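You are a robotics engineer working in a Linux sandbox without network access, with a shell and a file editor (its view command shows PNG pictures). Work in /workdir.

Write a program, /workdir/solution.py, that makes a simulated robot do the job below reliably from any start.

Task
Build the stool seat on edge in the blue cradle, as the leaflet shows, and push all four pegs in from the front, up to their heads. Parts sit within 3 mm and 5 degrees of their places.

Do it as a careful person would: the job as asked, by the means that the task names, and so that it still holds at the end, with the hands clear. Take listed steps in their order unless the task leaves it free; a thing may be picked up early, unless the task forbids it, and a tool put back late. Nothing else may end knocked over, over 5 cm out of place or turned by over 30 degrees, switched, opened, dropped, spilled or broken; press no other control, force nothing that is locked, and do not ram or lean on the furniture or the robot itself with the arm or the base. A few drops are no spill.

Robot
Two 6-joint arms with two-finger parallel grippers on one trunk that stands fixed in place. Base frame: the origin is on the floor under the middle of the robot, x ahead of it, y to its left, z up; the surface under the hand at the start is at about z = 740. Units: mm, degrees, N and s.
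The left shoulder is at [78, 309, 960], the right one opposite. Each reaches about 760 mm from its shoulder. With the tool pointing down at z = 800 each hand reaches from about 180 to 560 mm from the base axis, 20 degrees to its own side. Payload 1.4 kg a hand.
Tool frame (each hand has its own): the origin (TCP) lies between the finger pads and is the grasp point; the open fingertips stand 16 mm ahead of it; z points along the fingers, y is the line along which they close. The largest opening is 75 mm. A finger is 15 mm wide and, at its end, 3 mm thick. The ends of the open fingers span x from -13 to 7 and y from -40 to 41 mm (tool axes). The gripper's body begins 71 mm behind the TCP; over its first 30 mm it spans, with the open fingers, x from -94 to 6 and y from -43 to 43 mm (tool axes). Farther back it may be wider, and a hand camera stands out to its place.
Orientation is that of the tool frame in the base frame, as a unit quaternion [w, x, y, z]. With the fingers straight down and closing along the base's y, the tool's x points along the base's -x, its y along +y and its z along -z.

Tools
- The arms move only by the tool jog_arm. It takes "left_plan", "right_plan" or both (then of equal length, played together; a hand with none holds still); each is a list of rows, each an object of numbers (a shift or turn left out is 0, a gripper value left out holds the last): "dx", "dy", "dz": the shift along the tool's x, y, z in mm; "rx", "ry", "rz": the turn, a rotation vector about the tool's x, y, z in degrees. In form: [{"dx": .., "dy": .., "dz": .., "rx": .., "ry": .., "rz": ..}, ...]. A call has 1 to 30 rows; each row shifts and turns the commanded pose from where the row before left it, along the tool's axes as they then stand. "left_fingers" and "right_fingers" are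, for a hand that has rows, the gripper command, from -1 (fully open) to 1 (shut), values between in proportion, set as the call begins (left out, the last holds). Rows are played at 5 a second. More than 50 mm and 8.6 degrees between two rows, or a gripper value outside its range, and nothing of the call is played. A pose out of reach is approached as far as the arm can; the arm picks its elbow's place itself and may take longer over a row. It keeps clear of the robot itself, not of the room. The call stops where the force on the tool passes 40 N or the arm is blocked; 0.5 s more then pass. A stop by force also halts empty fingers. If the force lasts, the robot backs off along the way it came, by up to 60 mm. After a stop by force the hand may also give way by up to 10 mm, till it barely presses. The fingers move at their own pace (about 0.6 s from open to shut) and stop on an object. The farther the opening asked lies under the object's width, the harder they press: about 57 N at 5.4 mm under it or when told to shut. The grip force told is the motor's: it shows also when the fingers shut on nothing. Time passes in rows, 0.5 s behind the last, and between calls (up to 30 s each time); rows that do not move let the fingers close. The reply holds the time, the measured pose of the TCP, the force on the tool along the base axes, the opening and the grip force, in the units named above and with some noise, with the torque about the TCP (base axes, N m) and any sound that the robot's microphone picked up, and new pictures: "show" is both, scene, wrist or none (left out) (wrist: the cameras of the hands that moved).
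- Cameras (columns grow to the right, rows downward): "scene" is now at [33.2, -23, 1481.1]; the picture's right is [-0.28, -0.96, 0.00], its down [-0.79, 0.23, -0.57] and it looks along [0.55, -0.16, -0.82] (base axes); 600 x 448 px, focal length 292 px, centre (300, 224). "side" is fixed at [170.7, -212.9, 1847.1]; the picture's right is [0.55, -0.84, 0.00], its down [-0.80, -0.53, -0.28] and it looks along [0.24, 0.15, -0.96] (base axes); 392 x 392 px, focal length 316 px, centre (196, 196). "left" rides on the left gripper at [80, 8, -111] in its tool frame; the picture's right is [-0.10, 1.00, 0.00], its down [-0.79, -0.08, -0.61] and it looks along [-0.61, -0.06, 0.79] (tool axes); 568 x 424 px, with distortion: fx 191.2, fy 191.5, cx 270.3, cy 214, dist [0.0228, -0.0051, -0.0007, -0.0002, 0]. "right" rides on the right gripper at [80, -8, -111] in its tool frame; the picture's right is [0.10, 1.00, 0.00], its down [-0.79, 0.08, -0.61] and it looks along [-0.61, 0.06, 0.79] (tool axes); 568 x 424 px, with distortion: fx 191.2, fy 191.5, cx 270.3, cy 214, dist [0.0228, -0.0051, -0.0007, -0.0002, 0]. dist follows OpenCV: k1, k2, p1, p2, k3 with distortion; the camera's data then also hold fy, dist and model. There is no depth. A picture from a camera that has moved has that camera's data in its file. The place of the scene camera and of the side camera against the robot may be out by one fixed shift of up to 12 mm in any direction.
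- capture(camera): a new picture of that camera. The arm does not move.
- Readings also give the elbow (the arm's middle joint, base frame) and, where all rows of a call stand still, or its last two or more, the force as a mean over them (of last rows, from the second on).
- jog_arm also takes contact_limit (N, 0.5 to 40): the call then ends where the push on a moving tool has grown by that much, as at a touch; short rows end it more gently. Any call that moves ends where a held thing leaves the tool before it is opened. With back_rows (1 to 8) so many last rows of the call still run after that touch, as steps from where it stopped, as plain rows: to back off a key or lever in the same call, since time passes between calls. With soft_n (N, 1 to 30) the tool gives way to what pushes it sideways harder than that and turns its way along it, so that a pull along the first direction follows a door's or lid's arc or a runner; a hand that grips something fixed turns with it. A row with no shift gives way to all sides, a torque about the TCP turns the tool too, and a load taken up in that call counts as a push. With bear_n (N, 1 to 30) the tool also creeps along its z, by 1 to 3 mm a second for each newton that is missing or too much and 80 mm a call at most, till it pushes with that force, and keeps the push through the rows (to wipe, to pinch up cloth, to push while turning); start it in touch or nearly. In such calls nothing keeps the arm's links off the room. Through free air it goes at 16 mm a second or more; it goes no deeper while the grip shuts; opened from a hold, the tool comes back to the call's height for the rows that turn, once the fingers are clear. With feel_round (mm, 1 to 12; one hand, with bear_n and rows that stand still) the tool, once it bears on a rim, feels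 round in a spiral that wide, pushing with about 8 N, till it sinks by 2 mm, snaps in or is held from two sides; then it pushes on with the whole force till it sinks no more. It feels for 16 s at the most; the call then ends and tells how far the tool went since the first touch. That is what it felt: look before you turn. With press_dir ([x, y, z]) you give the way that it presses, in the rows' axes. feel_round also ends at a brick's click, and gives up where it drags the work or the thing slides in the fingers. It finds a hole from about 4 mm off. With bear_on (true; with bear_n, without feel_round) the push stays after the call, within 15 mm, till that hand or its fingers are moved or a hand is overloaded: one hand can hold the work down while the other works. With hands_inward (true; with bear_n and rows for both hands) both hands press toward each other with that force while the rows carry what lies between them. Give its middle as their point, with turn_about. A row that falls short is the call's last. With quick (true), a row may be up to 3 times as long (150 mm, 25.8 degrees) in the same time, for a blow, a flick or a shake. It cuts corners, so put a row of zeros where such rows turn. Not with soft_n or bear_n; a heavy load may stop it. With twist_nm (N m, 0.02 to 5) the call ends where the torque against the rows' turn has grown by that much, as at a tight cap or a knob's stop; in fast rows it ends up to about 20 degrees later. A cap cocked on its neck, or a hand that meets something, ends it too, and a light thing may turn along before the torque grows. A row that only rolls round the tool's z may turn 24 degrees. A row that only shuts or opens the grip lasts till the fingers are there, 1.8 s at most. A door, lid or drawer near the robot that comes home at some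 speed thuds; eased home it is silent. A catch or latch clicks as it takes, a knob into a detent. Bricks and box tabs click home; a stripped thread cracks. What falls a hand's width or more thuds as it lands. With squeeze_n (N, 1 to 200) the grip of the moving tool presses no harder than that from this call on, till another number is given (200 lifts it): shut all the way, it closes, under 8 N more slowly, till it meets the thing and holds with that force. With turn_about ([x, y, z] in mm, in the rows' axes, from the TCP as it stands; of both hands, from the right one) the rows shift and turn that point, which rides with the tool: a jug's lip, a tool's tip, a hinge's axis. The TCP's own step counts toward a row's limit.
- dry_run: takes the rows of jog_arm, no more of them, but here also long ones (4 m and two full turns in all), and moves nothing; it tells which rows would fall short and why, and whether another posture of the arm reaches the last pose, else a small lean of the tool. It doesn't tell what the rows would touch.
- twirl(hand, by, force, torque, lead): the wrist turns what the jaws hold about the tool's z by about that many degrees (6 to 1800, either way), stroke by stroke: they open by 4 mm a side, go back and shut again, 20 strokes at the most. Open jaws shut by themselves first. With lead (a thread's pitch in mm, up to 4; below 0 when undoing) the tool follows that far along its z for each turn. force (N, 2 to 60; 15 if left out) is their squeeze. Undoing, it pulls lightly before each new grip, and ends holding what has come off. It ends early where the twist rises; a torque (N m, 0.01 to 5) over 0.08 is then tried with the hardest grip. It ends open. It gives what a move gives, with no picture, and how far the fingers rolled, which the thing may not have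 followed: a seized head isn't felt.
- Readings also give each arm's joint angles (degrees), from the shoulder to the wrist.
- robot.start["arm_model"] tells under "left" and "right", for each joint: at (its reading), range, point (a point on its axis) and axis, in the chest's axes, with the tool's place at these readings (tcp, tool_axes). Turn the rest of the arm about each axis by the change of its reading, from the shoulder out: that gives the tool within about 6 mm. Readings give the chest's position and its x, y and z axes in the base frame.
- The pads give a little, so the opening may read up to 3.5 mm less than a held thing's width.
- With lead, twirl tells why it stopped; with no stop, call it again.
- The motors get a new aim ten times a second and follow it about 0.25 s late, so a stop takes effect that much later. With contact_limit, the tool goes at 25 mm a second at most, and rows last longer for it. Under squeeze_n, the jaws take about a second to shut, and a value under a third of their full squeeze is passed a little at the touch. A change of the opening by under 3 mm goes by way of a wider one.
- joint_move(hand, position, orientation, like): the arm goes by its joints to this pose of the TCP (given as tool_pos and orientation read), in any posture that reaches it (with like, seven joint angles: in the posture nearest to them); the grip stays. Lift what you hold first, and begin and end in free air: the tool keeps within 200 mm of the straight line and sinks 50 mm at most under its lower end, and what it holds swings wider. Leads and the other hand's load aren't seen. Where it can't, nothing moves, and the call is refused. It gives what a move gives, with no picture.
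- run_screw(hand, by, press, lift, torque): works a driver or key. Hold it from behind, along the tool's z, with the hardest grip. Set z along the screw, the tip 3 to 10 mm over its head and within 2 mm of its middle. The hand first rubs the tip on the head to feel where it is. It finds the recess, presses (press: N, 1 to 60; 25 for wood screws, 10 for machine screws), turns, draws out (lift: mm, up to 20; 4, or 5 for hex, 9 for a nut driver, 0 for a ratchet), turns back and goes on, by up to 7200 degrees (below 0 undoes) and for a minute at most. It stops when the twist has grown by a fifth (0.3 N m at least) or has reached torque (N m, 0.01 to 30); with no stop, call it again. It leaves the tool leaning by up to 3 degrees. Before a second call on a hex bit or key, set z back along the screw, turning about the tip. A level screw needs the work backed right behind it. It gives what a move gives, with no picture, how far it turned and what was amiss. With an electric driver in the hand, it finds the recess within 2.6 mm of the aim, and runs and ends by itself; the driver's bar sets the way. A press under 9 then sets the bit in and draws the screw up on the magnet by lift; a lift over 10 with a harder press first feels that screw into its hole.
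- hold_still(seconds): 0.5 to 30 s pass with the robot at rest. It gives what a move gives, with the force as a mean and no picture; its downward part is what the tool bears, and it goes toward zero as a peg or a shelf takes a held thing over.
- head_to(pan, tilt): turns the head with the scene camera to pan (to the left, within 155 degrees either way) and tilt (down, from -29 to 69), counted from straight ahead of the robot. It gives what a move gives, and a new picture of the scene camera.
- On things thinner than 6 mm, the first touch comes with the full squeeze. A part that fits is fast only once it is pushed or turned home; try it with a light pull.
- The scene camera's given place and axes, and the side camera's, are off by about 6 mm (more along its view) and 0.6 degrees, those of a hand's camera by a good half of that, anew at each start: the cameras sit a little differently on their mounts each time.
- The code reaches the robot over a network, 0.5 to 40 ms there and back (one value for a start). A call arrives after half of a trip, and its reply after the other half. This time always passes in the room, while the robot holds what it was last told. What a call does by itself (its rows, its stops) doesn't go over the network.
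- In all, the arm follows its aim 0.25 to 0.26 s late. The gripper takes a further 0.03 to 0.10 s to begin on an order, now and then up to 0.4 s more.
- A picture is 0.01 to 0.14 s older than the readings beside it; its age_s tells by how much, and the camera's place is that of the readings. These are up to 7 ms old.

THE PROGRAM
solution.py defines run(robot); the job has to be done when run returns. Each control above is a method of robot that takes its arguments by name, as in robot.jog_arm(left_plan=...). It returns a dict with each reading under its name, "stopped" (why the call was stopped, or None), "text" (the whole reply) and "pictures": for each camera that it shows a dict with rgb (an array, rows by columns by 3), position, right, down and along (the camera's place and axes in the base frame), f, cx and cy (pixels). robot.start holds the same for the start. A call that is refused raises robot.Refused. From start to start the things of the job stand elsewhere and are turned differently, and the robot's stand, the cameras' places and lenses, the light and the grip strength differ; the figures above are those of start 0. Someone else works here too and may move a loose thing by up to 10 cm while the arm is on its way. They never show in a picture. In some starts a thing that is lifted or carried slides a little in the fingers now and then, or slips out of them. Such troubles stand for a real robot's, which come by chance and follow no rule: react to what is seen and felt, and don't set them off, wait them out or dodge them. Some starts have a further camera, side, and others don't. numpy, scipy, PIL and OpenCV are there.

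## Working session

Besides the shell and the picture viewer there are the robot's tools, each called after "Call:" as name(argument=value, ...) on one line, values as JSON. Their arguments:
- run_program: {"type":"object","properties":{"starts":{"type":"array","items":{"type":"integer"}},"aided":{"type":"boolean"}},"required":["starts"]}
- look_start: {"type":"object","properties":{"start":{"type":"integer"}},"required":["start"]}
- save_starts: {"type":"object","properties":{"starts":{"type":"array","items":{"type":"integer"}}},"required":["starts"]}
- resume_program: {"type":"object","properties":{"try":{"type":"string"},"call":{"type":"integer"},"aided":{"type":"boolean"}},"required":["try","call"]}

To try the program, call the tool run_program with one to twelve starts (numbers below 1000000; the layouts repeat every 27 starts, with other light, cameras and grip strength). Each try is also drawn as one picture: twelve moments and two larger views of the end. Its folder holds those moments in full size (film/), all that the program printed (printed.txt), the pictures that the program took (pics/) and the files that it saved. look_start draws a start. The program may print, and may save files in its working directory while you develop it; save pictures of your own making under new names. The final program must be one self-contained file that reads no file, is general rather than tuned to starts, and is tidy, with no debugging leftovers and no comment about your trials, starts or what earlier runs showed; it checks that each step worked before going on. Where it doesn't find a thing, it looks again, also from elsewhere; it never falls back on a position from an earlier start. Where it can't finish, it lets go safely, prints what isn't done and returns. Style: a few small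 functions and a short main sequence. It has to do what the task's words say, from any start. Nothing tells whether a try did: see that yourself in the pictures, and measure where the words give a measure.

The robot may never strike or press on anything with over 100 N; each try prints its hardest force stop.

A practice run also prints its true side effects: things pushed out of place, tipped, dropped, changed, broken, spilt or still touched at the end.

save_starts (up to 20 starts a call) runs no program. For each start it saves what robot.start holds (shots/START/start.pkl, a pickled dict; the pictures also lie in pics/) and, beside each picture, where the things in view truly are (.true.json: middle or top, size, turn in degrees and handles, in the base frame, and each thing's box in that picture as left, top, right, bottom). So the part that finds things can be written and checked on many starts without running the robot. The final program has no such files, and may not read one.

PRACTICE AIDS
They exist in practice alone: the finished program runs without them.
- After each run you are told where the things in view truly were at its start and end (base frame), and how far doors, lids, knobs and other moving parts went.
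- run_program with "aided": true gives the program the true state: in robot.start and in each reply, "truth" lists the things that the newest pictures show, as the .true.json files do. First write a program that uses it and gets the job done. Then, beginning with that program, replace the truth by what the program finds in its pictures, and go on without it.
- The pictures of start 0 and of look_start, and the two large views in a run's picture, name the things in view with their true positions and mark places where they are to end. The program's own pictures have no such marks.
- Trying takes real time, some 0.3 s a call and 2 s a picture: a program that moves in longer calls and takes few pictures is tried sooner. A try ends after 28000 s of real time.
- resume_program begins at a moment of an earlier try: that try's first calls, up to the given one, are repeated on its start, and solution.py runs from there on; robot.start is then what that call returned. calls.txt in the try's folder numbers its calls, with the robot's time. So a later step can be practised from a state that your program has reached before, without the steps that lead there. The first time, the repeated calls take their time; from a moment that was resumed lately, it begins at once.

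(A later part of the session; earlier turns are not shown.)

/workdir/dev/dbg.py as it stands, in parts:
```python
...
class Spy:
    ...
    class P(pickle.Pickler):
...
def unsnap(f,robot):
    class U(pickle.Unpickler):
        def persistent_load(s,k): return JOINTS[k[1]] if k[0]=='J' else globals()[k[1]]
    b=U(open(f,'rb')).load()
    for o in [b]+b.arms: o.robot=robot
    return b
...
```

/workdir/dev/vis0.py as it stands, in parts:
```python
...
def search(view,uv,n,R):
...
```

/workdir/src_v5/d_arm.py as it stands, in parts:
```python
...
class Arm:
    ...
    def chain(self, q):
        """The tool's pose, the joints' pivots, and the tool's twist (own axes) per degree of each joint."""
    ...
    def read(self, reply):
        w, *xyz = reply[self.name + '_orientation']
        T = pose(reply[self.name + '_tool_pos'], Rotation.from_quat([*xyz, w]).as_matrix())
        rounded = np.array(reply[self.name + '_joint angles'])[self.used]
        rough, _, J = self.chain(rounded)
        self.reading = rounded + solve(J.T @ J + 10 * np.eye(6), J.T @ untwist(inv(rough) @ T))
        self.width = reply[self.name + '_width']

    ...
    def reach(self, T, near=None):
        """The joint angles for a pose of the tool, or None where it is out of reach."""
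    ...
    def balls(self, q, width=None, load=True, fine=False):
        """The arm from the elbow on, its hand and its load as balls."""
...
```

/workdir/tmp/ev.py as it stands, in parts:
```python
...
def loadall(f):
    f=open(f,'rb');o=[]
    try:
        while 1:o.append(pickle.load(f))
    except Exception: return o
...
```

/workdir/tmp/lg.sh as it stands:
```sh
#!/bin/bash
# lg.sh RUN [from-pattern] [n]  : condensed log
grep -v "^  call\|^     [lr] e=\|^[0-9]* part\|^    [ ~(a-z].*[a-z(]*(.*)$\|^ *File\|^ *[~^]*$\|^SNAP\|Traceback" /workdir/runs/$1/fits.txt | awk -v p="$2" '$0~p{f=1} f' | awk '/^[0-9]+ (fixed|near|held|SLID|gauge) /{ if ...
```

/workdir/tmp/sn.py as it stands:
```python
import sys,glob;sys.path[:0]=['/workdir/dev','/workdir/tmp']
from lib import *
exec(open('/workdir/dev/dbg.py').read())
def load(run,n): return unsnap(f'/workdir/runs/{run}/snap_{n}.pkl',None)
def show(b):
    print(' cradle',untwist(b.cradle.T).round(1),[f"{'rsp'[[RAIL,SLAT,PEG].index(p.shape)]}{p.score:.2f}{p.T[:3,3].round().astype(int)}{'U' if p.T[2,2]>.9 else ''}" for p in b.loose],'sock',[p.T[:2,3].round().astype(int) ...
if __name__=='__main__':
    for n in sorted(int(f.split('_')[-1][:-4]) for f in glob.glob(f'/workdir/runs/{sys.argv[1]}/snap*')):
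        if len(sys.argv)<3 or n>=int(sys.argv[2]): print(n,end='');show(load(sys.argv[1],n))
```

```bash
cd /workdir; export OMP_NUM_THREADS=1 OPENBLAS_NUM_THREADS=1; cat > tmp/gd.py <<'E'
import sys,re,glob;sys.path[:0]=['/workdir/dev','/workdir/tmp']
from sn import *
for f in sorted(glob.glob('/workdir/runs/0[34]*/fits.txt')):
    t=open(f).read()
    for m in re.finditer(r'(left|right) hand out of reach[^\n]*would meet the other arm[^\n]*',t):
        s=t[m.start()-400:m.end()+1500]
        Q={n:re.search(n+r'_joint angles: \[([^]]*)\]',t[m.end():m.end()+2000]) for n in('left','right')}
        if not all(Q.values()): print('noq',f);continue
        run=f.split('/')[-2];sn=sorted(glob.glob(f'/workdir/runs/{run}/snap*'))
        if not sn: continue
        try: b=unsnap(sn[0],None)
        except Exception as e: print(run,e);continue
        B=[];P=[]
        for a in b.arms:
            q=np.array(Q[a.name].group(1).split(','),float)[a.used];a.errors[:]=0;a.width=75
            B.append(a.balls(q,load=False));P.append(a.chain(q)[1])
        d=norm(B[0][:,None,:3]-B[1][:,:3],axis=2)-B[0][:,3:]-B[1][:,3];i,j=np.unravel_index(d.argmin(),d.shape)
        print(run,m.group(1),'gap',d.min().round(),'balls',i,j,len(B[0]),B[0][i].round(),B[1][j].round())
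E
python3 tmp/gd.py; sed -n 845,872p runs/042_start66/fits.txt | cut -c1-250
```

```text
noq /workdir/runs/042_start66/fits.txt
042_start66 right gap -6.0 balls 3 51 77 [ 458.   99. 1073.    6.] [ 446.   90. 1085.   18.]
noq /workdir/runs/042_start66/fits.txt
noq /workdir/runs/042_start68/fits.txt
right_torque: [-0.05, -0.06, -0.13]
right_width: 0.0
right_gripper_force: 41.7
right_joint angles: [52.7, 29.3, 0.0, 78.5, 31.6, 130.5, 33.3]
right_elbow: [151.4, -182.2, 1191.6]
right hand out of reach, approached as far as the arm can: row 5 (row 5: the arm would meet the other arm; short by 4.0 mm and 0.0 degrees)
right joints allow a turn about the tool's z of: [80.0, 0.0]
chest position: [0.0, -0.0, 960.0]
chest axes: [[1.0, 0.0, 0.0], [0.0, 1.0, 0.0], [0.0, 0.0, 1.0]]
head pan, tilt: [3.1, 49.3] [ 49.14  34.5   72.93  29.74 127.48  29.26] [ 52.69  29.32  78.46  31.56 130.49  33.3 ]
!! recent call last):
  File "solution.py", line 1557, in build
    (press_home if joint in bench.built else insert)(bench, joint)
    ~~~~~~~~~~~~~~~~~~~~~~~~~~~~~~~~~~~~~~~~~~~~~~~~^^^^^^^^^^^^^^
  File "solution.py", line 1514, in press_home
    arm.settle(shift(*-(before + 4) * way) @ T, way, beyond=int(before + 4 + beyond))
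    ~~~~~~~~~~^^^^^^^^^^^^^^^^^^^^^^^^^^^^^^^^^^^^^^^^^^^^^^^^^^^^^^^^^^^^^^^^^^^^^^^
  File "solution.py", line 590, in settle
    self.follow([*start[:-1], run_up[0], *run_up, *onward], free=not beyond)
    ~~~~~~~~~~~^^^^^^^^^^^^^^^^^^^^^^^^^^^^^^^^^^^^^^^^^^^^^^^^^^^^^^^^^^^^^
  File "solution.py", line 550, in follow
    self.play(aims + aims[-1:])
    ~~~~~~~~~^^^^^^^^^^^^^^^^^^
  File "solution.py", line 536, in play
    raise Setback(f"the {self.name} arm stopped: {reply['stopped'] or 'out of reach'}")
<run_path>.Setback: the right arm stopped: out of reach

  call 266 jog_arm t=617.3  [] w=74.4,19.7 
```

```bash
cd /workdir; export OMP_NUM_THREADS=1 OPENBLAS_NUM_THREADS=1; cat > tmp/gd.py <<'E'
import sys,re,glob;sys.path[:0]=['/workdir/dev','/workdir/tmp']
from sn import *
from ev import loadall
for f in sorted(glob.glob('/workdir/runs/0[34]*/fits.txt')):
    t=open(f).read();run=f.split('/')[-2]
    ms=list(re.finditer(r'(left|right) hand out of reach[^\n]*would meet the other arm[^\n]*',t))
    if not ms: continue
    V={r['n']:(r.get('arm'),r.get('reading')) for r in loadall(f'/workdir/runs/{run}/views.pkl')}
    for m in ms:
        me=m.group(1);n=int(re.findall(r'\n(\d+) fixed',t[:m.start()])[-1])
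        while V[n][0]==me: n-=1
        Q={V[n][0]:V[n][1],me:np.array(re.findall(me+r'_joint angles: \[([^]]*)\]',t[:m.start()])[-1].split(','),float)[[0,1,3,4,5,6]]}
        sn=sorted(glob.glob(f'/workdir/runs/{run}/snap*'))
        try: b=unsnap(sn[0],None)
        except Exception as e: print(run,e);continue
        B=[];P=[]
        for a in b.arms:
            q=Q[a.name];a.errors[:]=0;a.width=75 if a.name!=me else 10
            B.append(a.balls(q,load=False));P.append(a.chain(q)[1]);print('   ',a.name,q.round(),'elbow',P[-1][2].round(),'wrist',P[-1][3].round(),P[-1][4].round(),'tcp',a.chain(q)[0][:3,3].round())
        d=norm(B[0][:,None,:3]-B[1][:,:3],axis=2)-B[0][:,3:]-B[1][:,3];i,j=np.unravel_index(d.argmin(),d.shape)
        print(run,m.group(1),'gap',d.min().round(),'balls',i,j,len(B[0]),B[0][i].round(),B[1][j].round())
E
python3 tmp/gd.py
```

```text
    left [ 10.  -1. 100.  24.  55. -27.] elbow [  74.  298. 1224.] wrist [ 322.  256. 1247.] [ 404.  242. 1241.] tcp [ 473.  150. 1095.]
    right [ 53.  29.  78.  32. 130.  33.] elbow [ 150. -181. 1190.] wrist [ 303.   19. 1172.] [ 350.   81. 1142.] tcp [442.  54. 984.]
042_start66 right gap 13.0 balls 7 51 77 [ 432.  122. 1107.    6.] [ 417.   89. 1097.   18.]
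    left [  6.   7. 107.   6.  39. -16.] elbow [ 111.  294. 1222.] wrist [ 359.  267. 1180.] [ 442.  258. 1179.] tcp [ 487.  129. 1052.]
    right [ 50.  34.  75.  29. 128.  30.] elbow [ 166. -172. 1180.] wrist [ 327.   21. 1159.] [ 378.   81. 1132.] tcp [470.  57. 973.]
042_start66 right gap -5.0 balls 2 41 77 [ 461.  101. 1054.    6.] [ 461.   95. 1056.    6.]
    left [  6.   7. 107.   6.  39. -16.] elbow [ 112.  294. 1222.] wrist [ 359.  267. 1179.] [ 442.  257. 1177.] tcp [ 487.  129. 1051.]
    right [ 50.  34.  75.  30. 128.  30.] elbow [ 167. -173. 1180.] wrist [ 330.   19. 1159.] [ 381.   79. 1131.] tcp [471.  54. 972.]
042_start66 right gap -6.0 balls 3 51 77 [ 458.   99. 1074.    6.] [ 446.   90. 1085.   18.]
    left [ 53.  40.  89.  -8. 141.  29.] elbow [ 176.  148. 1161.] wrist [ 314.  -33. 1051.] [ 364.  -99. 1046.] tcp [495. -80. 916.]
    right [  9.   2. 132.  -3.  60. -40.] elbow [  87. -295. 1224.] wrist [ 302. -260. 1098.] [ 383. -247. 1080.] tcp [ 445. -176.  922.]
042_start68 left gap 6.0 balls 76 51 77 [ 364.  -99. 1046.   48.] [ 385. -165. 1027.   18.]
```

```bash
cd /workdir; export OMP_NUM_THREADS=1 OPENBLAS_NUM_THREADS=1; for k in "69 561" "69 619" "70 546" "71 158"; do set -- $k; echo "== $1"; sed -n "$(($2-14)),$(($2+5))p" runs/042_start$1/fits.txt | grep -v "torque\|width\|gripper_f\|chest\|orientation" | cut -c1-220; done; python3 - <<'E'
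import sys;sys.path[:0]=['/workdir/dev','/workdir/tmp']
from sn import *
b=load('042_start69',sorted(int(f.split('_')[-1][:-4]) for f in glob.glob('/workdir/runs/042_start69/snap*'))[0])
a=b.arms[0];print(a.limits.T,a.zero);print(a.pivots,a.axes)
E
```

```text
== 69
80 fixed q0.67 w431 [ 2.3  0.  -0.8  0.8 -0.4  0.2]
80 held q0.85 w160 [-0.1  0.1  0.3  0.2 -0.  -0.1]
  call 179 jog_arm t=428.2  [] w=50.4,29.4 
  call 180 jog_arm t=437.4  [] w=50.4,29.4 
  call 181 jog_arm t=438.3  ['left hand out of reach, approached as far as the arm can'] w=50.4,29.4 
t: 438.3
left_tool_pos: [215.1, 343.1, 1438.8]
left_ft_force: [-0.1, 0.5, -2.1]
left_joint angles: [-51.4, -55.0, 0.0, 105.1, -4.4, 46.7, -38.1]
left_elbow: [-63.7, 144.7, 1111.4]
left hand out of reach, approached as far as the arm can: row 2 (row 2: the arm can't take that pose from this posture; short by 12.0 mm and 2.0 degrees)
right_tool_pos: [354.6, -39.2, 964.2]
right_ft_force: [6.0, 2.5, 0.2]
== 69
  call 186 jog_arm t=451.5  [] w=50.4,29.4 
81 fixed q0.73 w414 [-3.7  0.2  1.   0.  -0.3  0. ]
81 held q0.78 w158 [-0.   0.   0.2  0.   0.1 -0.1]
  call 187 jog_arm t=453.2  [] w=50.4,29.4 
  call 188 jog_arm t=462.0  ['left hand out of reach, approached as far as the arm can'] w=50.4,29.4 
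t: 462.0
left_tool_pos: [165.4, 212.7, 1549.5]
left_ft_force: [0.4, -0.5, 0.6]
left_joint angles: [-62.8, -31.2, 0.0, 34.0, 32.3, 36.6, 0.5]
left_elbow: [7.2, 196.7, 1187.0]
left hand out of reach, approached as far as the arm can: row 22 (row 22: the arm would meet the robot's body; short by 11.0 mm and 2.0 degrees)
right_tool_pos: [387.1, -21.3, 1053.0]
right_ft_force: [-3.9, 0.3, -2.2]
== 70
78 fixed q0.55 w256 [-2.6 -7.3 -0.4  1.1 -0.5  0.4]
78 held q0.80 w257 [ 0.  -0.1  0.1  0.2  0.  -0. ]
  call 177 jog_arm t=491.1  [] w=50.2,23.5 
  call 178 jog_arm t=504.6  [] w=50.2,23.5 
  call 179 jog_arm t=506.9  ['left hand out of reach, approached as far as the arm can'] w=50.2,23.5 
t: 506.9
left_tool_pos: [161.6, 181.5, 1317.3]
left_ft_force: [-0.5, 2.3, 2.4]
left_joint angles: [51.3, -45.2, 0.0, 79.1, 66.0, 79.2, -57.1]
left_elbow: [-45.3, 431.0, 1143.0]
left hand out of reach, approached as far as the arm can: row 9 (row 9: the arm can't take that pose from this posture; short by 18.0 mm and 2.0 degrees)
right_tool_pos: [305.2, -75.1, 1052.4]
right_ft_force: [4.3, 3.0, 2.6]
== 71
left_ft_force: [-0.7, -1.6, -0.8]
left_joint angles: [-38.3, 3.2, 0.0, 97.1, 76.2, 89.3, -30.5]
left_elbow: [86.8, 325.0, 1224.9]
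right_tool_pos: [314.8, 282.5, 893.8]
right_ft_force: [0.2, 1.1, 3.9]
right_joint angles: [77.6, 57.6, 0.0, 64.1, -0.6, 145.1, 30.7]
right_elbow: [107.3, -62.4, 1101.9]
right hand out of reach, approached as far as the arm can: row 24 (row 24: the arm would meet the robot's body; short by 4.0 mm and 2.0 degrees)
right joints allow a turn about the tool's z of: [0.0, -80.0]
head pan, tilt: [4.8, 48.8] [ 78.58  59.72  65.49  -3.05 148.3   33.68] [ 77.59  57.64  64.12  -0.59 145.1   30.69]
     r e=[-0.55 -0.45 -0.29  1.3  -2.14 -2.13] side=[ 1  1  1 -1  1  1] run=[48.3 27.1  5.1 56.4 74.6 90.4] -> [ 2.4 -0.6  1. ]
[[-148.  -88.    2.  -88.    2. -118.]
 [ 173.  118.  175.   88.  178.  118.]] [-43.37   4.1   97.16  78.92  90.91 -42.65]
[[  60.02  299.98  919.1 ]
 [  74.63  313.67  960.  ]
 [  88.33  326.66 1223.3 ]
 [ 271.5   499.59 1234.3 ]
 [ 300.11  526.58 1160.2 ]
 [ 270.9   499.79 1125.  ]] [[ 0.    0.   -1.  ]
 [-0.69  0.73  0.  ]
 [-0.69  0.73  0.  ]
 [-0.69  0.73  0.  ]
 [ 0.73  0.69 -0.  ]
 [ 0.01 -0.01  1.  ]]
```

```bash
cd /workdir; n=$(grep -n "passed its limit" runs/042_start67/fits.txt | head -1 | cut -d: -f1); sed -n "$((n-45)),$((n+32))p" runs/042_start67/fits.txt | cut -c1-220
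```

```text
     r e=[0.44 0.78 0.72 0.5  0.83 0.52] side=[1 1 1 1 1 1] run=[27.1 23.8  3.3 96.9 18.5 12.7] -> [ -4.    0.3 -11.9]
  call 195 jog_arm t=502.6  [] w=75.0,23.5 
     l e=[-0.09  0.57  0.16 -0.74 -0.27 -0.65] side=[ 1  1 -1 -1  1 -1] run=[ 93.7  17.6  11.7 132.6  46.2  11.1] -> [ 0.7 -0.3 -2.8]
  call 196 jog_arm t=503.3  [] w=75.0,23.5 
84 fixed q0.75 w360 [-5.3  2.3 -2.3 -0.4 -0.6 -0.6]
84 near q0.76 w361 [-0.1  0.1 -0.1  0.   0.  -0. ]
84 held q0.83 w256 [ 7.2  6.5  2.8 -0.4  0.   0.4]
     l [-11.   -2.9  32.3  -1.5   2.5  -0.2] [34.6 12. ] sway [-0.1  0.   0.   0. ]
  call 197 jog_arm t=506.6  [] w=75.0,23.5 
     r e=[-0.32  0.01  1.14 -0.72 -0.1  -0.36] side=[ 1 -1  1 -1  1  1] run=[0.8 2.7 9.  6.3 0.8 0.8] -> [ 1.4 -2.3 -5.3]
  call 198 jog_arm t=507.3  [] w=75.0,23.5 
85 fixed q0.66 w362 [-0.2  0.2  0.1  0.   0.1 -0. ]
85 near q0.73 w362 [-0.5  0.2  0.1 -0.   0.2 -0. ]
85 held q0.81 w231 [-2.1  2.  -0.8  0.2 -0.4 -0.8]
     l [-0.6 -1.7 32.7  0.3 -0.6  0.4] [33.1  1.6] sway [-0.1  0.3  0.1  0.1]
  call 199 jog_arm t=510.8  [] w=75.0,23.5 
     r e=[-0.04  0.76 -0.76  0.08 -0.11 -0.23] side=[ 1 -1  1 -1  1  1] run=[ 0.8  4.1 14.   9.8  0.8  0.8] -> [ 2.4  0.9 -2.3]
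  call 200 jog_arm t=511.5  [] w=75.0,23.5 
86 fixed q0.74 w317 [-0.1 -0.   0.1 -0.   0.  -0. ]
86 near q0.77 w317 [-0.7 -0.1  0.5 -0.1  0.2 -0.1]
86 held q0.86 w236 [ 0.3 -0.1 -0.3  0.5  0.  -0. ]
     l [ 0.9  0.2 18.9  0.1 -0.5 -0.2] [19.   1.4] sway [ 0.2 -0.   0.3  0.2]
  push 19.0 0 aside 1.4 [0. 0. 0.] slat[  3  70 144]0 rail[  3  -2 258]0
  call 201 jog_arm t=513.5  [] w=75.0,23.5 
     r e=[ 0.01  0.24  0.3  -0.61  0.19  0.11] side=[ 1 -1  1 -1  1  1] run=[0.  0.  1.8 1.2 0.  0. ] -> [ 1.6  0.3 -3.2]
  call 202 jog_arm t=514.2  [] w=75.0,23.5 
87 fixed q0.71 w243 [-0.   0.1  0.   0.   0.   0. ]
87 near q0.79 w244 [-1.   0.3  1.2 -0.   0.4 -0.1]
87 held q0.79 w182 [-0.4 -0.   0.3 -0.6  0.   0.3]
     l [ 0.9  0.3  7.7 -0.3  0.6  0. ] [8.2 0.9] sway [0.8 0.1 0.3 0.3]
  push 8.2 0 aside 0.9 [0. 0. 0.] slat[  3  70 144]0 rail[  4  -2 247]0
  call 203 jog_arm t=515.6  [] w=75.0,23.5 
  call 204 jog_arm t=517.1  [] w=75.0,41.7 
  call 205 jog_arm t=520.9  [] w=75.0,41.7 
     r e=[-0.11 -2.19  3.65 -6.84 -0.08 -0.1 ] side=[ 0  1 -1  1  0  0] run=[ 0.   8.1 26.5 18.4  0.   0. ] -> [14.6  5.3  9.7]
  call 206 jog_arm t=521.6  [] w=75.0,41.7 
88 fixed q0.68 w214 [-0.1  0.1  0.   0.   0.  -0. ]
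88 near q0.81 w214 [-0.5  0.4 -0.2  0.1  0.1 -0.1]
88 gauge q0.82 w235 [-0.   0.2 -8.5 -0.1  0.   0.5]
  gauge left -0.2 sd 0.13 [-0.   0.3 -0.4 -0.1  0.   0.5] slat[  3  70 144]0 rail[  3  -3 239]0
## left peg of the top rail None
SNAP call 206
pick 1.2 right [ 549.09 -219.88  754.67] [-20.5   0.   12.    0.  135.    0. ]
  call 207 jog_arm t=529.6  [] w=75.0,41.7 
     l e=[ 0.08  0.44  0.11  0.07 -0.73  0.03] side=[-1  1 -1  1 -1 -1] run=[ 93.4   6.3  40.1 132.9  45.6  51. ] -> [ 1.2 -2.3 -2.5]
  call 208 jog_arm t=530.5 stopped in row 1 (right hand): the force on the tool passed its limit at 40 N (the readings are from after the stop); the commanded pose is now the measured one [] w=75.0,48.6 
t: 530.5
left_tool_pos: [245.0, 468.2, 1005.4]
left_orientation: [0.007, -0.121, 0.993, -0.001]
left_ft_force: [0.1, -0.4, -0.6]
left_mean force: [-3.99, -4.77, -4.28]
left_torque: [0.02, 0.02, 0.01]
left_width: 75.0
left_gripper_force: 0.0
left_joint angles: [-38.4, 3.4, 0.0, 95.1, 80.8, 89.5, -24.5]
left_elbow: [87.3, 322.3, 1226.1]
right_tool_pos: [510.5, -5.3, 1043.0]
right_orientation: [0.323, -0.636, 0.645, 0.275]
right_ft_force: [10.3, 3.8, 6.2]
right_mean force: [-26.31, -8.0, -18.89]
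right_torque: [-0.08, 0.13, 0.0]
right_width: 48.6
right_gripper_force: 0.0
right_joint angles: [24.0, 48.2, 0.0, 29.3, 72.3, 47.8, -53.4]
right_elbow: [259.9, -211.8, 1136.2]
right joints allow a turn about the tool's z of: [10.0, -60.0]
chest position: [-0.1, -0.0, 960.1]
chest axes: [[1.0, 0.0, 0.0], [0.0, 1.0, 0.0], [0.0, 0.0, 1.0]]
head pan, tilt: [-11.4, 45.8]
stops so far: 1, the hardest at 40 N
stopped in row 1 (right hand): the force on the tool passed its limit at 40 N (the readings are from after the stop); the commanded pose is now the measured one [ 24.2   49.79  23.73  79.15  47.83 -53.2 ] [ 24.05  48.26 
!! ^^^^^^^^^^^^^^^^^^^^
  File "solution.py", line 1241, in pick
    close_on(bench, arm, part, grasp, way_in(T, grasp, part.shape), (90, 40))
    ~~~~~~~~^^^^^^^^^^^^^^^^^^^^^^^^^^^^^^^^^^^^^^^^^^^^^^^^^^^^^^^^^^^^^^^^^
  File "solution.py", line 1195, in close_on
    arm.fingers(grasp.gape)
    ~~~~~~~~~~~^^^^^^^^^^^^
```

```bash
cd /workdir; tmp/lg.sh 042_start66 "## left peg of the bottom" 62 260
```

```text
 |## left peg of the bottom rail None |pick 1.2 left [564.86 224.31 754.87] [-20.5 0. 12. 0. 135. 0. ]156 f0.56/422 |sight True 0.57 [565.44 224.43 754.18] [3.16 0.59 2.73 0.9 0.7 0.51]
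157 f0.64/312 |sight True 0.2 [565.3 223.86 754.31] [2.41 0.28 1.27 0.8 0.52 0.38]
158 f0.68/220 |sight True 0.03 [565.97 224.96 754.77] [2.12 0.4 0.58 0.8 0.63 0.54] |miss [-0.7 1.5 0.8 -0.5 -0.5 0.2]
159 f0.66/365 h0.82/28 |picked [-0.3 0. -1.6 -0.4 0.9 -0. ] |effort 0.0 False
160 f0.72/658 n0.77/106
161 f0.64/650 n0.79/158
160 S0.91/30 | l [-49.5 3.7 -3.5 0.3 0.8 0.5] [49.5 3.9] sway [ 0.2 -0.3 0.4 0.4]
161 h0.76/18 | r [-47.3 3.8 -2.7 0.4 0.4 0.8] [47.3 4.1] sway [ 0.4 1. -0. 0.5]
162 f0.70/702 n0.79/117
163 f0.63/657 n0.78/164
162 h0.82/25 | l [-28.9 -0. -1.8 -0. -0.2 0.3] [28.9 1.8] sway [ 0.3 -0.3 0.3 0.4]
163 h0.77/19 | r [-28.7 -0.1 -1.5 -0.2 0.2 -0.1] [28.7 1.6] sway [ 0.3 0.8 -0.1 0.5]
164 f0.69/713 n0.77/122
165 f0.58/648 n0.77/158
164 h0.84/25 | l [-22.6 0.7 -3.7 0.3 0.8 -0.1] [22.6 4. ] sway [ 0.8 -0.5 0.3 0.2]
165 h0.63/18 | r [-22.9 0.8 -3.2 0.3 0.5 -0.1] [22.9 3.5] sway [ 0.8 0.8 -0. 0.6] | push 22.9 1 aside 3.5 [0. 0. 0.] rail[ 7 -10 49]0 peg[-26 61 46]89
166 f0.69/699 n0.81/115
167 f0.52/656 n0.78/157
166 h0.85/26 | l [-31.7 1.7 -0.6 0.3 0.1 0.3] [31.7 1.8] sway [ 0.7 -0.7 0.4 0.3]
167 h0.75/18 | r [-31.9 1.8 -0.2 0.3 0.2 0.3] [31.9 1.9] sway [1.2 0.7 0.1 0.6]
168 f0.68/715 n0.79/124
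169 f0.59/641 n0.77/159
168 h0.85/26 | l [-23. -1.3 -4.6 0.8 1.4 -0.5] [23. 5.2] sway [0.2 0.5 0.4 0.3]
169 h0.72/18 | r [-23.5 -1.1 -4.7 0.8 1.9 -0.7] [23.5 5.4] sway [ 1. 0.7 -0.1 0.4] | push 23.5 1 aside 5.4 [0. 0. 0.] rail[ 7 -10 49]0 peg[-26 60 44]88
170 f0.69/698 n0.79/117
171 f0.57/653 n0.77/157
170 h0.88/26 | l [-31.4 1.9 -1.2 0.3 -0.3 0.1] [31.4 1.9] sway [ 0.8 -0.6 0.4 0.4]
171 h0.67/18 | r [-30.8 1.8 -1. 0.3 -0.5 0.2] [30.8 1.9] sway [0.7 0.1 0.1 0.6]
172 f0.67/720 n0.80/128
173 f0.54/641 n0.75/169
172 h0.84/25 | l [-23.5 1.7 -1. 0.7 1.5 -0.6] [23.6 1.6] sway [ 0.7 -0.4 0.3 0.1]
173 h0.72/19 | r [-23.5 1.7 -0.9 0.7 1.5 -0.6] [23.5 1.5] sway [ 0.7 -0. -0.1 0.5] | push 23.5 1 aside 1.5 [0. 1.6 0. ] rail[ 7 -10 49]0 peg[-26 61 48]88
174 f0.67/717 n0.76/140
175 f0.51/640 n0.75/158
174 h0.84/25 | l [-23.7 1.4 -1.2 1.2 1.1 -0.8] [23.7 1.6] sway [ 0.9 -0.4 0.5 0.4]
175 h0.68/18 | r [-23.7 1.5 -0.8 1.1 1.4 -0.9] [23.7 1.3] sway [ 1. -0.5 -0.1 0. ] | push 23.7 2 aside 1.3 [0. 1.6 0. ] rail[ 8 -10 49]0 peg[-26 61 48]88
176 f0.67/699 n0.77/128
177 f0.51/638 n0.77/156
176 h0.85/26 | l [-29.5 0.1 -1.5 0.1 -0.8 -0.1] [29.5 1.2] sway [ 0.7 -0.6 0.6 0.7]
177 h0.69/18 | r [-29. 0.2 -1. 0.1 -0.4 -0.2] [29. 0.9] sway [ 1. -0.2 -0. 0.3]
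178 f0.66/714 n0.76/129
179 f0.49/628 n0.76/158
178 h0.84/26 | l [-23.6 -1.8 -4.4 0.5 0.9 -0.3] [23.6 4.8] sway [ 0.7 -0.6 0.6 0.6]
179 h0.70/18 | r [-23.5 -1.8 -4.5 0.4 1.5 -0.5] [23.5 5. ] sway [ 1.1 -0.2 0. 0.4] | push 23.5 1 aside 5.0 [ 0. -1.6 0. ] rail[ 8 -10 49]0 peg[-27 58 45]88
180 f0.67/687 n0.72/132
181 f0.48/637 n0.77/158
180 h0.85/26 | l [-30.4 1.1 -0.2 0.2 -0.5 0.2] [30.4 1.2] sway [ 0.8 -0.8 0.7 0.7]
181 h0.70/18 | r [-29.5 1.1 0.5 0.1 -0.3 0.1] [29.5 1.1] sway [ 1.1 -0.5 0. 0.5]
182 f0.67/720 n0.78/135
183 f0.46/629 n0.74/159
182 h0.85/26 | l [-23.3 0.3 -1.5 0.6 1.5 -0.5] [23.3 2.1] sway [ 1.1 -0.7 0.4 0.2]
183 h0.72/18 | r [-22.9 0.3 -1.2 0.5 1.7 -0.6] [23. 1.9] sway [ 1.3 -0.6 -0. 0.2] | push 23.0 1 aside 1.9 [0. 0. 1.6] rail[ 8 -10 49]0 peg[-26 60 48]88
184 f0.67/712 n0.76/135
185 f0.44/626 n0.76/157
184 h0.84/26 | l [-22.1 -0.6 -5.5 1.1 1.1 -0.6] [22.1 6. ] sway [0.2 0.6 0.7 0.7]
185 S0.73/17 | r [-23.7 -0.3 -4.9 1.2 3.2 -0.5] [23.8 6.1] sway [ 1.4 -0.2 -0.1 0. ] | push 23.8 2 aside 6.1 [0. 0. 1.6] rail[ 8 -10 49]0 peg[-26 60 44]88
186 f0.67/691 n0.75/130
187 f0.46/636 n0.78/156
186 h0.82/26 | l [-29.8 2.6 -0.5 -0.2 -1.7 -0.2] [29.8 2.5] sway [ 0.6 -0.2 0.8 0.8]
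187 S0.76/19 | r [-27.4 2.2 -0.1 -0.1 -0.6 -0.6] [27.4 1.9] sway [ 1.2 -0.8 -0. 0.2]
188 f0.67/699 n0.76/132
189 f0.45/620 n0.73/159
```

```bash
cd /workdir; awk '/## left peg of the bottom/{f=1} f' runs/042_start66/fits.txt | grep "     l e=\|push\|^     r \[" | sed -n 6,48p | cut -c1-170
```

```text
     r [-47.3   3.8  -2.7   0.4   0.4   0.8] [47.3  4.1] sway [ 0.4  1.  -0.   0.5]
     l e=[-0.17  0.37 -0.16 -0.07 -0.36 -0.52] side=[-1  1 -1  1 -1 -1] run=[2.  2.  3.3 0.8 1.5 2.2] -> [ 0.4  0.4 -2.1]
     r [-28.7  -0.1  -1.5  -0.2   0.2  -0.1] [28.7  1.6] sway [ 0.3  0.8 -0.1  0.5]
     l e=[ 0.27 -0.14  0.44  0.78 -0.36 -0.06] side=[-1  1 -1  1 -1 -1] run=[3.  3.2 5.1 1.  1.8 2.7] -> [-5.7  0.9 -2.9]
     r [-22.9   0.8  -3.2   0.3   0.5  -0.1] [22.9  3.5] sway [ 0.8  0.8 -0.   0.6]
  push 22.9 1 aside 3.5 [0. 0. 0.] rail[  7 -10  49]0 peg[-26  61  46]89
     l e=[-0.03 -0.25  0.15  0.43 -0.12  0.03] side=[-1  1 -1  1 -1 -1] run=[2.  2.  3.3 0.8 1.2 1.8] -> [-1.4  1.1  0.2]
     r [-31.9   1.8  -0.2   0.3   0.2   0.3] [31.9  1.9] sway [1.2 0.7 0.1 0.6]
     l e=[ 0.41  0.01  0.21  1.26 -0.41 -0.16] side=[-1  1 -1  1 -1 -1] run=[3.  3.2 5.2 1.1 1.8 2.7] -> [-6.9  0.4 -3.8]
     r [-23.5  -1.1  -4.7   0.8   1.9  -0.7] [23.5  5.4] sway [ 1.   0.7 -0.1  0.4]
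  push 23.5 1 aside 5.4 [0. 0. 0.] rail[  7 -10  49]0 peg[-26  60  44]88
     l e=[ 0.09  0.03  0.21 -0.17  0.09 -0.09] side=[-1  1 -1  1 -1 -1] run=[2.  2.  3.3 0.8 1.2 1.7] -> [-0.9  0.3 -0.9]
     r [-30.8   1.8  -1.    0.3  -0.5   0.2] [30.8  1.9] sway [0.7 0.1 0.1 0.6]
     l e=[ 0.41 -0.49  0.3   1.47 -0.35  0.05] side=[-1  1 -1  1 -1 -1] run=[3.  3.2 5.2 1.1 1.8 2.6] -> [-6.8  0.4 -1. ]
     r [-23.5   1.7  -0.9   0.7   1.5  -0.6] [23.5  1.5] sway [ 0.7 -0.  -0.1  0.5]
  push 23.5 1 aside 1.5 [0.  1.6 0. ] rail[  7 -10  49]0 peg[-26  61  48]88
     l e=[ 0.44 -0.61  0.05  2.17 -0.51 -0.28] side=[-1  1 -1 -1  1 -1] run=[0.5 0.6 0.1 2.3 0.4 0.2] -> [-7.5  0.3 -0.3]
     r [-23.7   1.5  -0.8   1.1   1.4  -0.9] [23.7  1.3] sway [ 1.  -0.5 -0.1  0. ]
  push 23.7 2 aside 1.3 [0.  1.6 0. ] rail[  8 -10  49]0 peg[-26  61  48]88
     l e=[ 0.04  0.1   0.09 -0.29 -0.   -0.17] side=[-1  1 -1  1 -1 -1] run=[2.  2.  3.3 0.8 1.2 1.7] -> [-0.1 -0.2 -0.6]
     r [-29.    0.2  -1.    0.1  -0.4  -0.2] [29.   0.9] sway [ 1.  -0.2 -0.   0.3]
     l e=[ 0.47  0.02  0.16  1.29 -0.22  0.14] side=[-1  1 -1  1 -1 -1] run=[3.  3.2 5.2 1.5 1.8 2.6] -> [-6.8  0.1 -3.7]
     r [-23.5  -1.8  -4.5   0.4   1.5  -0.5] [23.5  5. ] sway [ 1.1 -0.2  0.   0.4]
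  push 23.5 1 aside 5.0 [ 0.  -1.6  0. ] rail[  8 -10  49]0 peg[-27  58  45]88
     l e=[ 0.1  -0.09  0.07  0.01  0.22  0.03] side=[-1  1 -1  1 -1 -1] run=[2.  2.  3.3 0.8 1.2 1.7] -> [-0.3  0.   0.5]
     r [-29.5   1.1   0.5   0.1  -0.3   0.1] [29.5  1.1] sway [ 1.1 -0.5  0.   0.5]
     l e=[ 0.33 -0.18 -0.04  1.69 -0.42  0.02] side=[-1  1 -1  1 -1 -1] run=[3.  3.2 5.2 1.1 1.9 2.7] -> [-6.1  0.3 -2. ]
     r [-22.9   0.3  -1.2   0.5   1.7  -0.6] [23.   1.9] sway [ 1.3 -0.6 -0.   0.2]
  push 23.0 1 aside 1.9 [0.  0.  1.6] rail[  8 -10  49]0 peg[-26  60  48]88
     l e=[ 0.27  0.09 -0.09  1.98 -0.81 -0.14] side=[-1  1 -1 -1  1 -1] run=[0.3 0.4 0.1 2.1 0.7 0.3] -> [-7.5  0.8 -4.6]
     r [-23.7  -0.3  -4.9   1.2   3.2  -0.5] [23.8  6.1] sway [ 1.4 -0.2 -0.1  0. ]
  push 23.8 2 aside 6.1 [0.  0.  1.6] rail[  8 -10  49]0 peg[-26  60  44]88
     l e=[-0.21 -0.02  0.08 -0.13 -0.17 -0.03] side=[-1  1 -1  1 -1 -1] run=[2.  2.  3.3 0.8 1.3 1.7] -> [ 0.6  0.9 -0.1]
     r [-27.4   2.2  -0.1  -0.1  -0.6  -0.6] [27.4  1.9] sway [ 1.2 -0.8 -0.   0.2]
     l e=[ 0.29  0.14 -0.18  1.71 -0.57 -0.02] side=[-1  1 -1  1 -1 -1] run=[3.  3.2 5.1 2.  1.9 2.7] -> [-6.1  0.2 -3.9]
     r [-23.2  -0.3  -6.2  -0.2   0.8  -0.8] [23.2  6.5] sway [ 1.3 -0.3 -0.   0.1]
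  push 23.2 1 aside 6.5 [ 0.   0.  -1.6] rail[  8 -10  49]0 peg[-27  59  43]89
     l e=[ 0.11  0.9   0.22 -0.26  0.23  0.16] side=[ 1 -1  1 -1  1  1] run=[3.8 3.9 6.4 1.  2.3 3.4] -> [-2.5  2.1 -6.4]
     l e=[ 0.06  0.16 -0.38 -0.26  0.26 -0.12] side=[-1 -1 -1 -1  1 -1] run=[0.8 0.3 1.9 0.  0.9 1. ] -> [ 2.3 -1.8  1.5]
     r [-40.5  -1.9   2.6  -0.1   0.2  -0. ] [40.5  2.5] sway [ 0.8  1.3  0.2 -0.1]
     l e=[-0.06  0.29 -0.11  0.05 -0.17  0.05] side=[-1  1 -1  1 -1 -1] run=[2.  2.  3.2 0.8 1.2 1.8] -> [-0.2  0.1 -1.8]
     r [-30.1   0.4  -2.9   0.3  -1.2  -0.4] [30.1  2.5] sway [ 0.9  1.2  0.1 -0.2]
     l e=[-0.05 -0.06  0.19  0.13 -0.04 -0.05] side=[-1  1 -1  1 -1 -1] run=[2.  2.  3.2 2.9 1.2 1.8] -> [-1.   1.3 -0.8]
```

```bash
cd /workdir; for r in runs/042*; do echo -n "${r:14} "; awk '/^## /{ if($0~/peg.*None/){printf " ##"; p=1} else p=0} p&&/^  push/{printf " %s/%s",$2,$5}' $r/fits.txt; echo; done; tmp/lg.sh 042_start68 "## left peg of the top" 70 260 | grep push | cut -c1-250
```

```text
64  ## 22.6/2.2 22.8/2.1 16.2/0.8 9.4/0.9 5.8/0.3 ## 16.8/0.4 10.4/1.2 4.3/1.7 ## 17.1/0.8 7.8/0.7 ## ## ## 20.3/0.6 12.5/0.7 5.0/0.7
65  ## 17.0/1.0 14.0/1.0 1.6/0.6 ## 18.2/1.3 11.6/0.9 5.2/0.6 ## ## 16.9/0.6 8.8/0.3 3.9/0.5 ## 15.8/0.3 7.5/0.3
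66  ## 23.5/3.1 23.5/2.0 7.9/1.2 ## 17.4/1.0 15.0/0.3 6.1/0.3 ## 22.9/3.5 23.5/5.4 23.5/1.5 23.7/1.3 23.5/5.0 23.0/1.9 23.8/6.1 23.2/6.5 ## 22.7/6.2 23.3/4.8 17.4/1.6 9.3/0.8 4.6/1.3 ## 15.3/0.7 7.7/0.5
67  ## ## 17.1/0.1 10.1/0.3 6.1/0.2 ## 22.7/1.9 21.8/2.0 14.6/0.8 8.3/0.5 1.9/0.4 ## 20.2/0.5 13.3/0.4 4.8/0.9 ## 17.5/0.6 9.0/0.5 4.6/0.5
68  ## 15.4/0.5 14.3/0.5 13.6/0.1 13.5/0.2 13.0/0.4 22.1/1.5 21.2/1.4 23.6/5.2 22.9/5.3 25.5/2.5 23.2/1.7 22.4/6.8 ## 15.7/0.4 7.0/1.3 ## 17.7/0.7 12.0/0.8 5.5/0.3 ## 16.8/0.7 10.6/0.8 4.8/0.6 ## 22.9/2.3 16.4/0.4 9.1/0.4 4.3/0.2
69  ## 23.5/2.9 20.8/0.7 8.7/0.2 2.5/0.5 ## 15.8/0.2 7.7/0.4 ## 21.1/0.4 10.5/0.7 4.7/0.2 ## 14.7/0.8 6.3/1.4
70  ## 14.9/0.8 8.3/0.5 4.3/0.5 ## 21.7/1.4 7.1/0.8 ## 22.9/4.1 22.7/1.7 22.5/2.0 16.6/1.5 9.4/1.4 4.6/0.9 ## 21.8/0.5 10.8/0.9 4.8/0.7
71 
109 h0.90/34 | l [-15.4 -0.3 -0. 0.1 0.3 -0.4] [15.4 0.5] sway [ 5.8 1.4 -1.8 1.4] | push 15.4 0 aside 0.5 [0. 0. 0.] rail[ 12 4 239]0 peg[-14 75 239]90
111 h0.75/40 | l [-14.3 0.5 -0.1 -0.1 -0.2 -0. ] [14.3 0.5] sway [ 9.8 1.4 -0.8 2.7] | push 14.3 1 aside 0.5 [0. 0. 0.] rail[ 16 4 239]1 peg[ -8 76 240]90
113 h0.87/33 | l [-13.6 -0.3 -0.1 -0.7 -0.1 0.7] [13.6 0.1] sway [10.5 1.4 -0.7 3. ] | push 13.6 2 aside 0.1 [0. 0. 0.] rail[ 17 3 239]2 peg[ -6 75 241]89
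115 h0.87/34 | l [-13.5 -0.5 0.1 -1.1 0.8 0.9] [13.5 0.2] sway [11.1 1.3 -0.7 3. ] | push 13.5 3 aside 0.2 [0. 0. 0.] rail[ 17 3 239]2 peg[ -6 75 241]88
117 h0.89/33 | l [-13. 0.1 0.1 -0.3 0.9 0.7] [13. 0.4] sway [11.3 2.2 -0.7 3.2] | push 13.0 4 aside 0.4 [0. 0. 0.] rail[ 18 4 239]2 peg[ -5 76 241]88
123 h0.88/45 | l [-22. -1.3 -2.2 0. -1.6 0.2] [22.1 1.5] sway [11.4 2. -1.2 3. ] | push 22.1 1 aside 1.5 [0. 0. 0.] rail[ 18 3 239]2 peg[-14 74 238]90
125 h0.88/41 | l [-21.2 -1.3 -1.9 -0.3 -1.1 -0. ] [21.2 1.4] sway [17. 2. -0.8 4.7] | push 21.2 2 aside 1.4 [0. 0. 0.] rail[ 24 3 239]3 peg[ -8 74 240]88
129 h0.87/52 | l [-23.6 4.5 2.3 -0.6 1.9 1.7] [23.6 5.2] sway [ 5.1 1.9 -1.7 1.4] | push 23.6 1 aside 5.2 [0. 1.6 0. ] rail[ 12 3 239]0 peg[-22 80 242]88
135 h0.85/44 | l [-22.9 -5.4 -4.7 -0.6 -0.2 0.3] [22.9 5.3] sway [ 8.9 2.3 -1.4 2.5] | push 22.9 1 aside 5.3 [ 0. -1.6 0. ] rail[ 15 3 239]1 peg[-18 70 236]89
```

```bash
cd /workdir; for r in runs/042*; do echo "${r:14} "; awk '/^## /{ if($0~/peg.*[0-9]$/){printf "\n   %s:",$2$6; p=1} else p=0} p&&/^  gauge/{printf " %s%s(%s)",substr($2,1,1),$3,$5}' $r/fits.txt; echo; done | grep -v "^$"; tmp/lg.sh 042_start64 "## right peg of the bottom rail [0-9]" 70 260;  tmp/lg.sh 042_start70 "## left peg of the bottom rail [0-9]" 14 260
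```

```text
64 
   lefttop: l8.0(0.59) l3.2(0.56) l0.2(0.57) l0.1(0.62)
   righttop: l5.2(0.71) l0.6(0.73) l0.6(0.71)
   leftbottom: l8.0(0.5) l4.5(0.48) l0.8(0.51) l0.6(0.64)
   rightbottom: l5.4(0.95) l-0.3(1.16) l-0.0(1.15) l-0.6(1.24) l-0.3(1.18) l-0.5(1.21) l-0.6(1.17)
65 
   lefttop: r2.5(0.68) r0.8(1.0) r1.2(0.92)
   righttop: l5.3(0.38) l3.7(0.33) l0.3(0.49) l-0.0(0.43)
   leftbottom: r3.2(0.72) r1.1(0.64) r0.8(0.64)
   rightbottom: l7.8(0.77) l0.4(1.0) l0.1(0.98)
66 
   lefttop: l7.9(0.46)
   lefttop: l8.2(0.38) l6.7(0.37) l6.1(0.36) l5.6(0.38) l4.9(0.39) l4.3(0.37) l4.4(0.38)
   lefttop: l4.3(0.58) l4.6(0.5) l4.3(0.47) l1.6(0.49) l1.3(0.49)
   righttop: l6.2(0.37) l0.2(0.47) l-0.3(0.49)
   leftbottom: r4.7(0.74) r1.0(0.97) r0.7(1.07)
   rightbottom: r8.4(0.46) r0.1(0.7) r1.0(0.72)
67 
   lefttop: r6.0(0.45) r3.8(0.38) r0.1(0.42) r0.1(0.43)
   righttop: l1.6(0.6) l0.1(0.84)
   leftbottom: r5.9(0.65) r4.5(0.69) r1.2(0.66) r0.2(0.97)
   rightbottom: l4.7(0.85) l1.4(1.15) l1.1(1.13) l1.0(1.1) l1.0(1.1) l1.1(1.13) l1.8(0.76)
68 
   lefttop: l8.0(0.51) l-0.3(0.72) l-0.4(0.77)
   righttop: l5.7(0.52) l0.1(0.63) l0.1(0.75)
   leftbottom: r4.8(1.04) r0.7(0.99) r0.7(0.98)
   rightbottom: r4.9(0.46) r0.4(0.4) r0.4(0.39)
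69 
   lefttop: r2.7(0.5) r-0.1(0.68) r0.2(0.6)
   righttop: l8.0(0.35) l4.9(0.32) l1.9(0.34) l0.2(0.31) l0.2(0.3)
   leftbottom: l5.1(0.58) l3.6(0.63) l2.8(0.6) l2.3(0.68) l0.3(0.76) l0.1(0.84)
   rightbottom: r6.9(0.56) r4.6(0.49) r3.9(0.54) r0.7(0.76) r-0.0(0.78)
70 
   lefttop: l5.2(0.55) l-0.5(0.77) l-0.3(0.71)
   righttop: l7.6(0.72) l-0.5(0.84) l-0.4(0.84)
   leftbottom: r6.2(0.89) r3.0(0.81) r1.0(1.28) r0.8(1.27) r0.7(1.29) r0.6(1.28) r0.6(1.3)
   leftbottom: r0.8(0.86) r0.3(1.15)
   rightbottom: l3.9(0.69) l1.1(0.82) l0.7(0.8)
71 
 |## right peg of the bottom rail 5.045343468071845207 f0.66/637 n0.82/121
208 f0.67/928 n0.76/119 g0.72/21 | gauge left 5.4 sd 0.95 [-5.4 -0. -0.5 -0.6 -1.9 0.2] rail[ 5 -4 49]0 peg[-11 -76 48]93
209 f0.65/920 n0.77/119 g0.73/17 | gauge left -0.3 sd 1.16 [ 0.3 0.2 -0.1 -1.1 -0.2 -0.6] rail[ 5 -4 49]0 peg[ -6 -76 49]92
210 f0.62/918 n0.78/119 g0.73/16 | gauge left -0.0 sd 1.15 [ 0. 0.1 -0.3 -0.8 -0.9 -0.2] rail[ 5 -4 49]0 peg[ -6 -76 49]92
211 f0.61/923 n0.80/119 g0.76/16 | gauge left -0.6 sd 1.24 [ 0.6 0.2 -0.2 -0.6 -0.7 -0.9] rail[ 5 -4 49]0 peg[ -6 -76 49]92
212 f0.63/926 n0.79/119 g0.77/16 | gauge left -0.3 sd 1.18 [ 0.3 0.2 -0.1 -0.9 -0.2 -0.7] rail[ 5 -4 49]0 peg[ -6 -76 49]92
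213 f0.54/926 n0.77/119 g0.76/15 | gauge left -0.5 sd 1.21 [ 0.5 0.2 -0.2 -0.8 -0.6 -1. ] rail[ 5 -4 49]0 peg[ -6 -76 49]92
214 f0.50/931 n0.77/119 g0.80/16 | gauge left -0.6 sd 1.17 [ 0.6 0.2 -0.2 -1.5 -0.8 -1. ] rail[ 5 -4 49]0 peg[ -6 -76 49]92 |<run_path>.Setback: the part does not go home

 |## left peg of the bottom rail 4.635746644425918149 f0.69/608 n0.79/125
150 f0.61/942 n0.77/183 g0.70/33 | gauge right 6.2 sd 0.89 [-6.2 0.3 -0.2 2. -0.9 -1.1] rail[-12 4 49]0 peg[-28 76 48]93
151 f0.60/921 n0.75/182 g0.79/32 | gauge right 3.0 sd 0.81 [-3. 0.4 -0.4 1.8 -1.5 -1.7] rail[-12 4 49]0 peg[-27 75 49]92
152 f0.60/920 n0.76/174 g0.73/27 | gauge right 1.0 sd 1.28 [-1. 0.3 -0.2 2. -0.9 -1.4] rail[-12 4 49]0 peg[-24 75 49]92
153 f0.59/926 n0.77/174 g0.73/27 | gauge right 0.8 sd 1.27 [-0.8 0.3 -0.3 2. -0.9 -1.4] rail[-12 4 49]0 peg[-23 75 49]92
154 f0.58/926 n0.76/173 g0.75/27 | gauge right 0.7 sd 1.29 [-0.7 0.3 -0.3 1.9 -1.1 -1.3] rail[-12 4 49]0 peg[-23 75 49]92
155 f0.55/926 n0.76/173 g0.76/27 | gauge right 0.6 sd 1.28 [-0.6 0.2 -0.3 1.9 -1. -0.8] rail[-11 4 49]0 peg[-23 75 49]92
156 f0.46/937 n0.76/171 g0.75/27 | gauge right 0.6 sd 1.3 [-0.6 0.2 -0.2 1.9 -0.8 -1. ] rail[-11 4 49]0 peg[-23 75 49]92 |<run_path>.Setback: the part does not go home |## left peg of the bottom rail 2.9677482752907274
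157 f0.67/607 n0.81/127
158 f0.57/780 n0.72/121 g0.63/16 | gauge right 0.8 sd 0.86 [-0.8 0.1 -0.3 0.7 -1.2 -0.5] rail[-11 4 49]0 peg[-23 75 49]92
159 f0.57/773 n0.70/121 g0.62/12 | gauge right 0.3 sd 1.15 [-0.3 0. -0.4 0.4 -1.5 -0.1] rail[-11 4 49]0 peg[-22 75 49]92 |## right peg of the bottom rail None |cradle [np.float64(0.73), np.float64(0.27), np.float64(0.32), np.float64(0.73), np.float64(0.73)]
160 f0.65/1086
161 f0.64/438
162 f0.73/610
```

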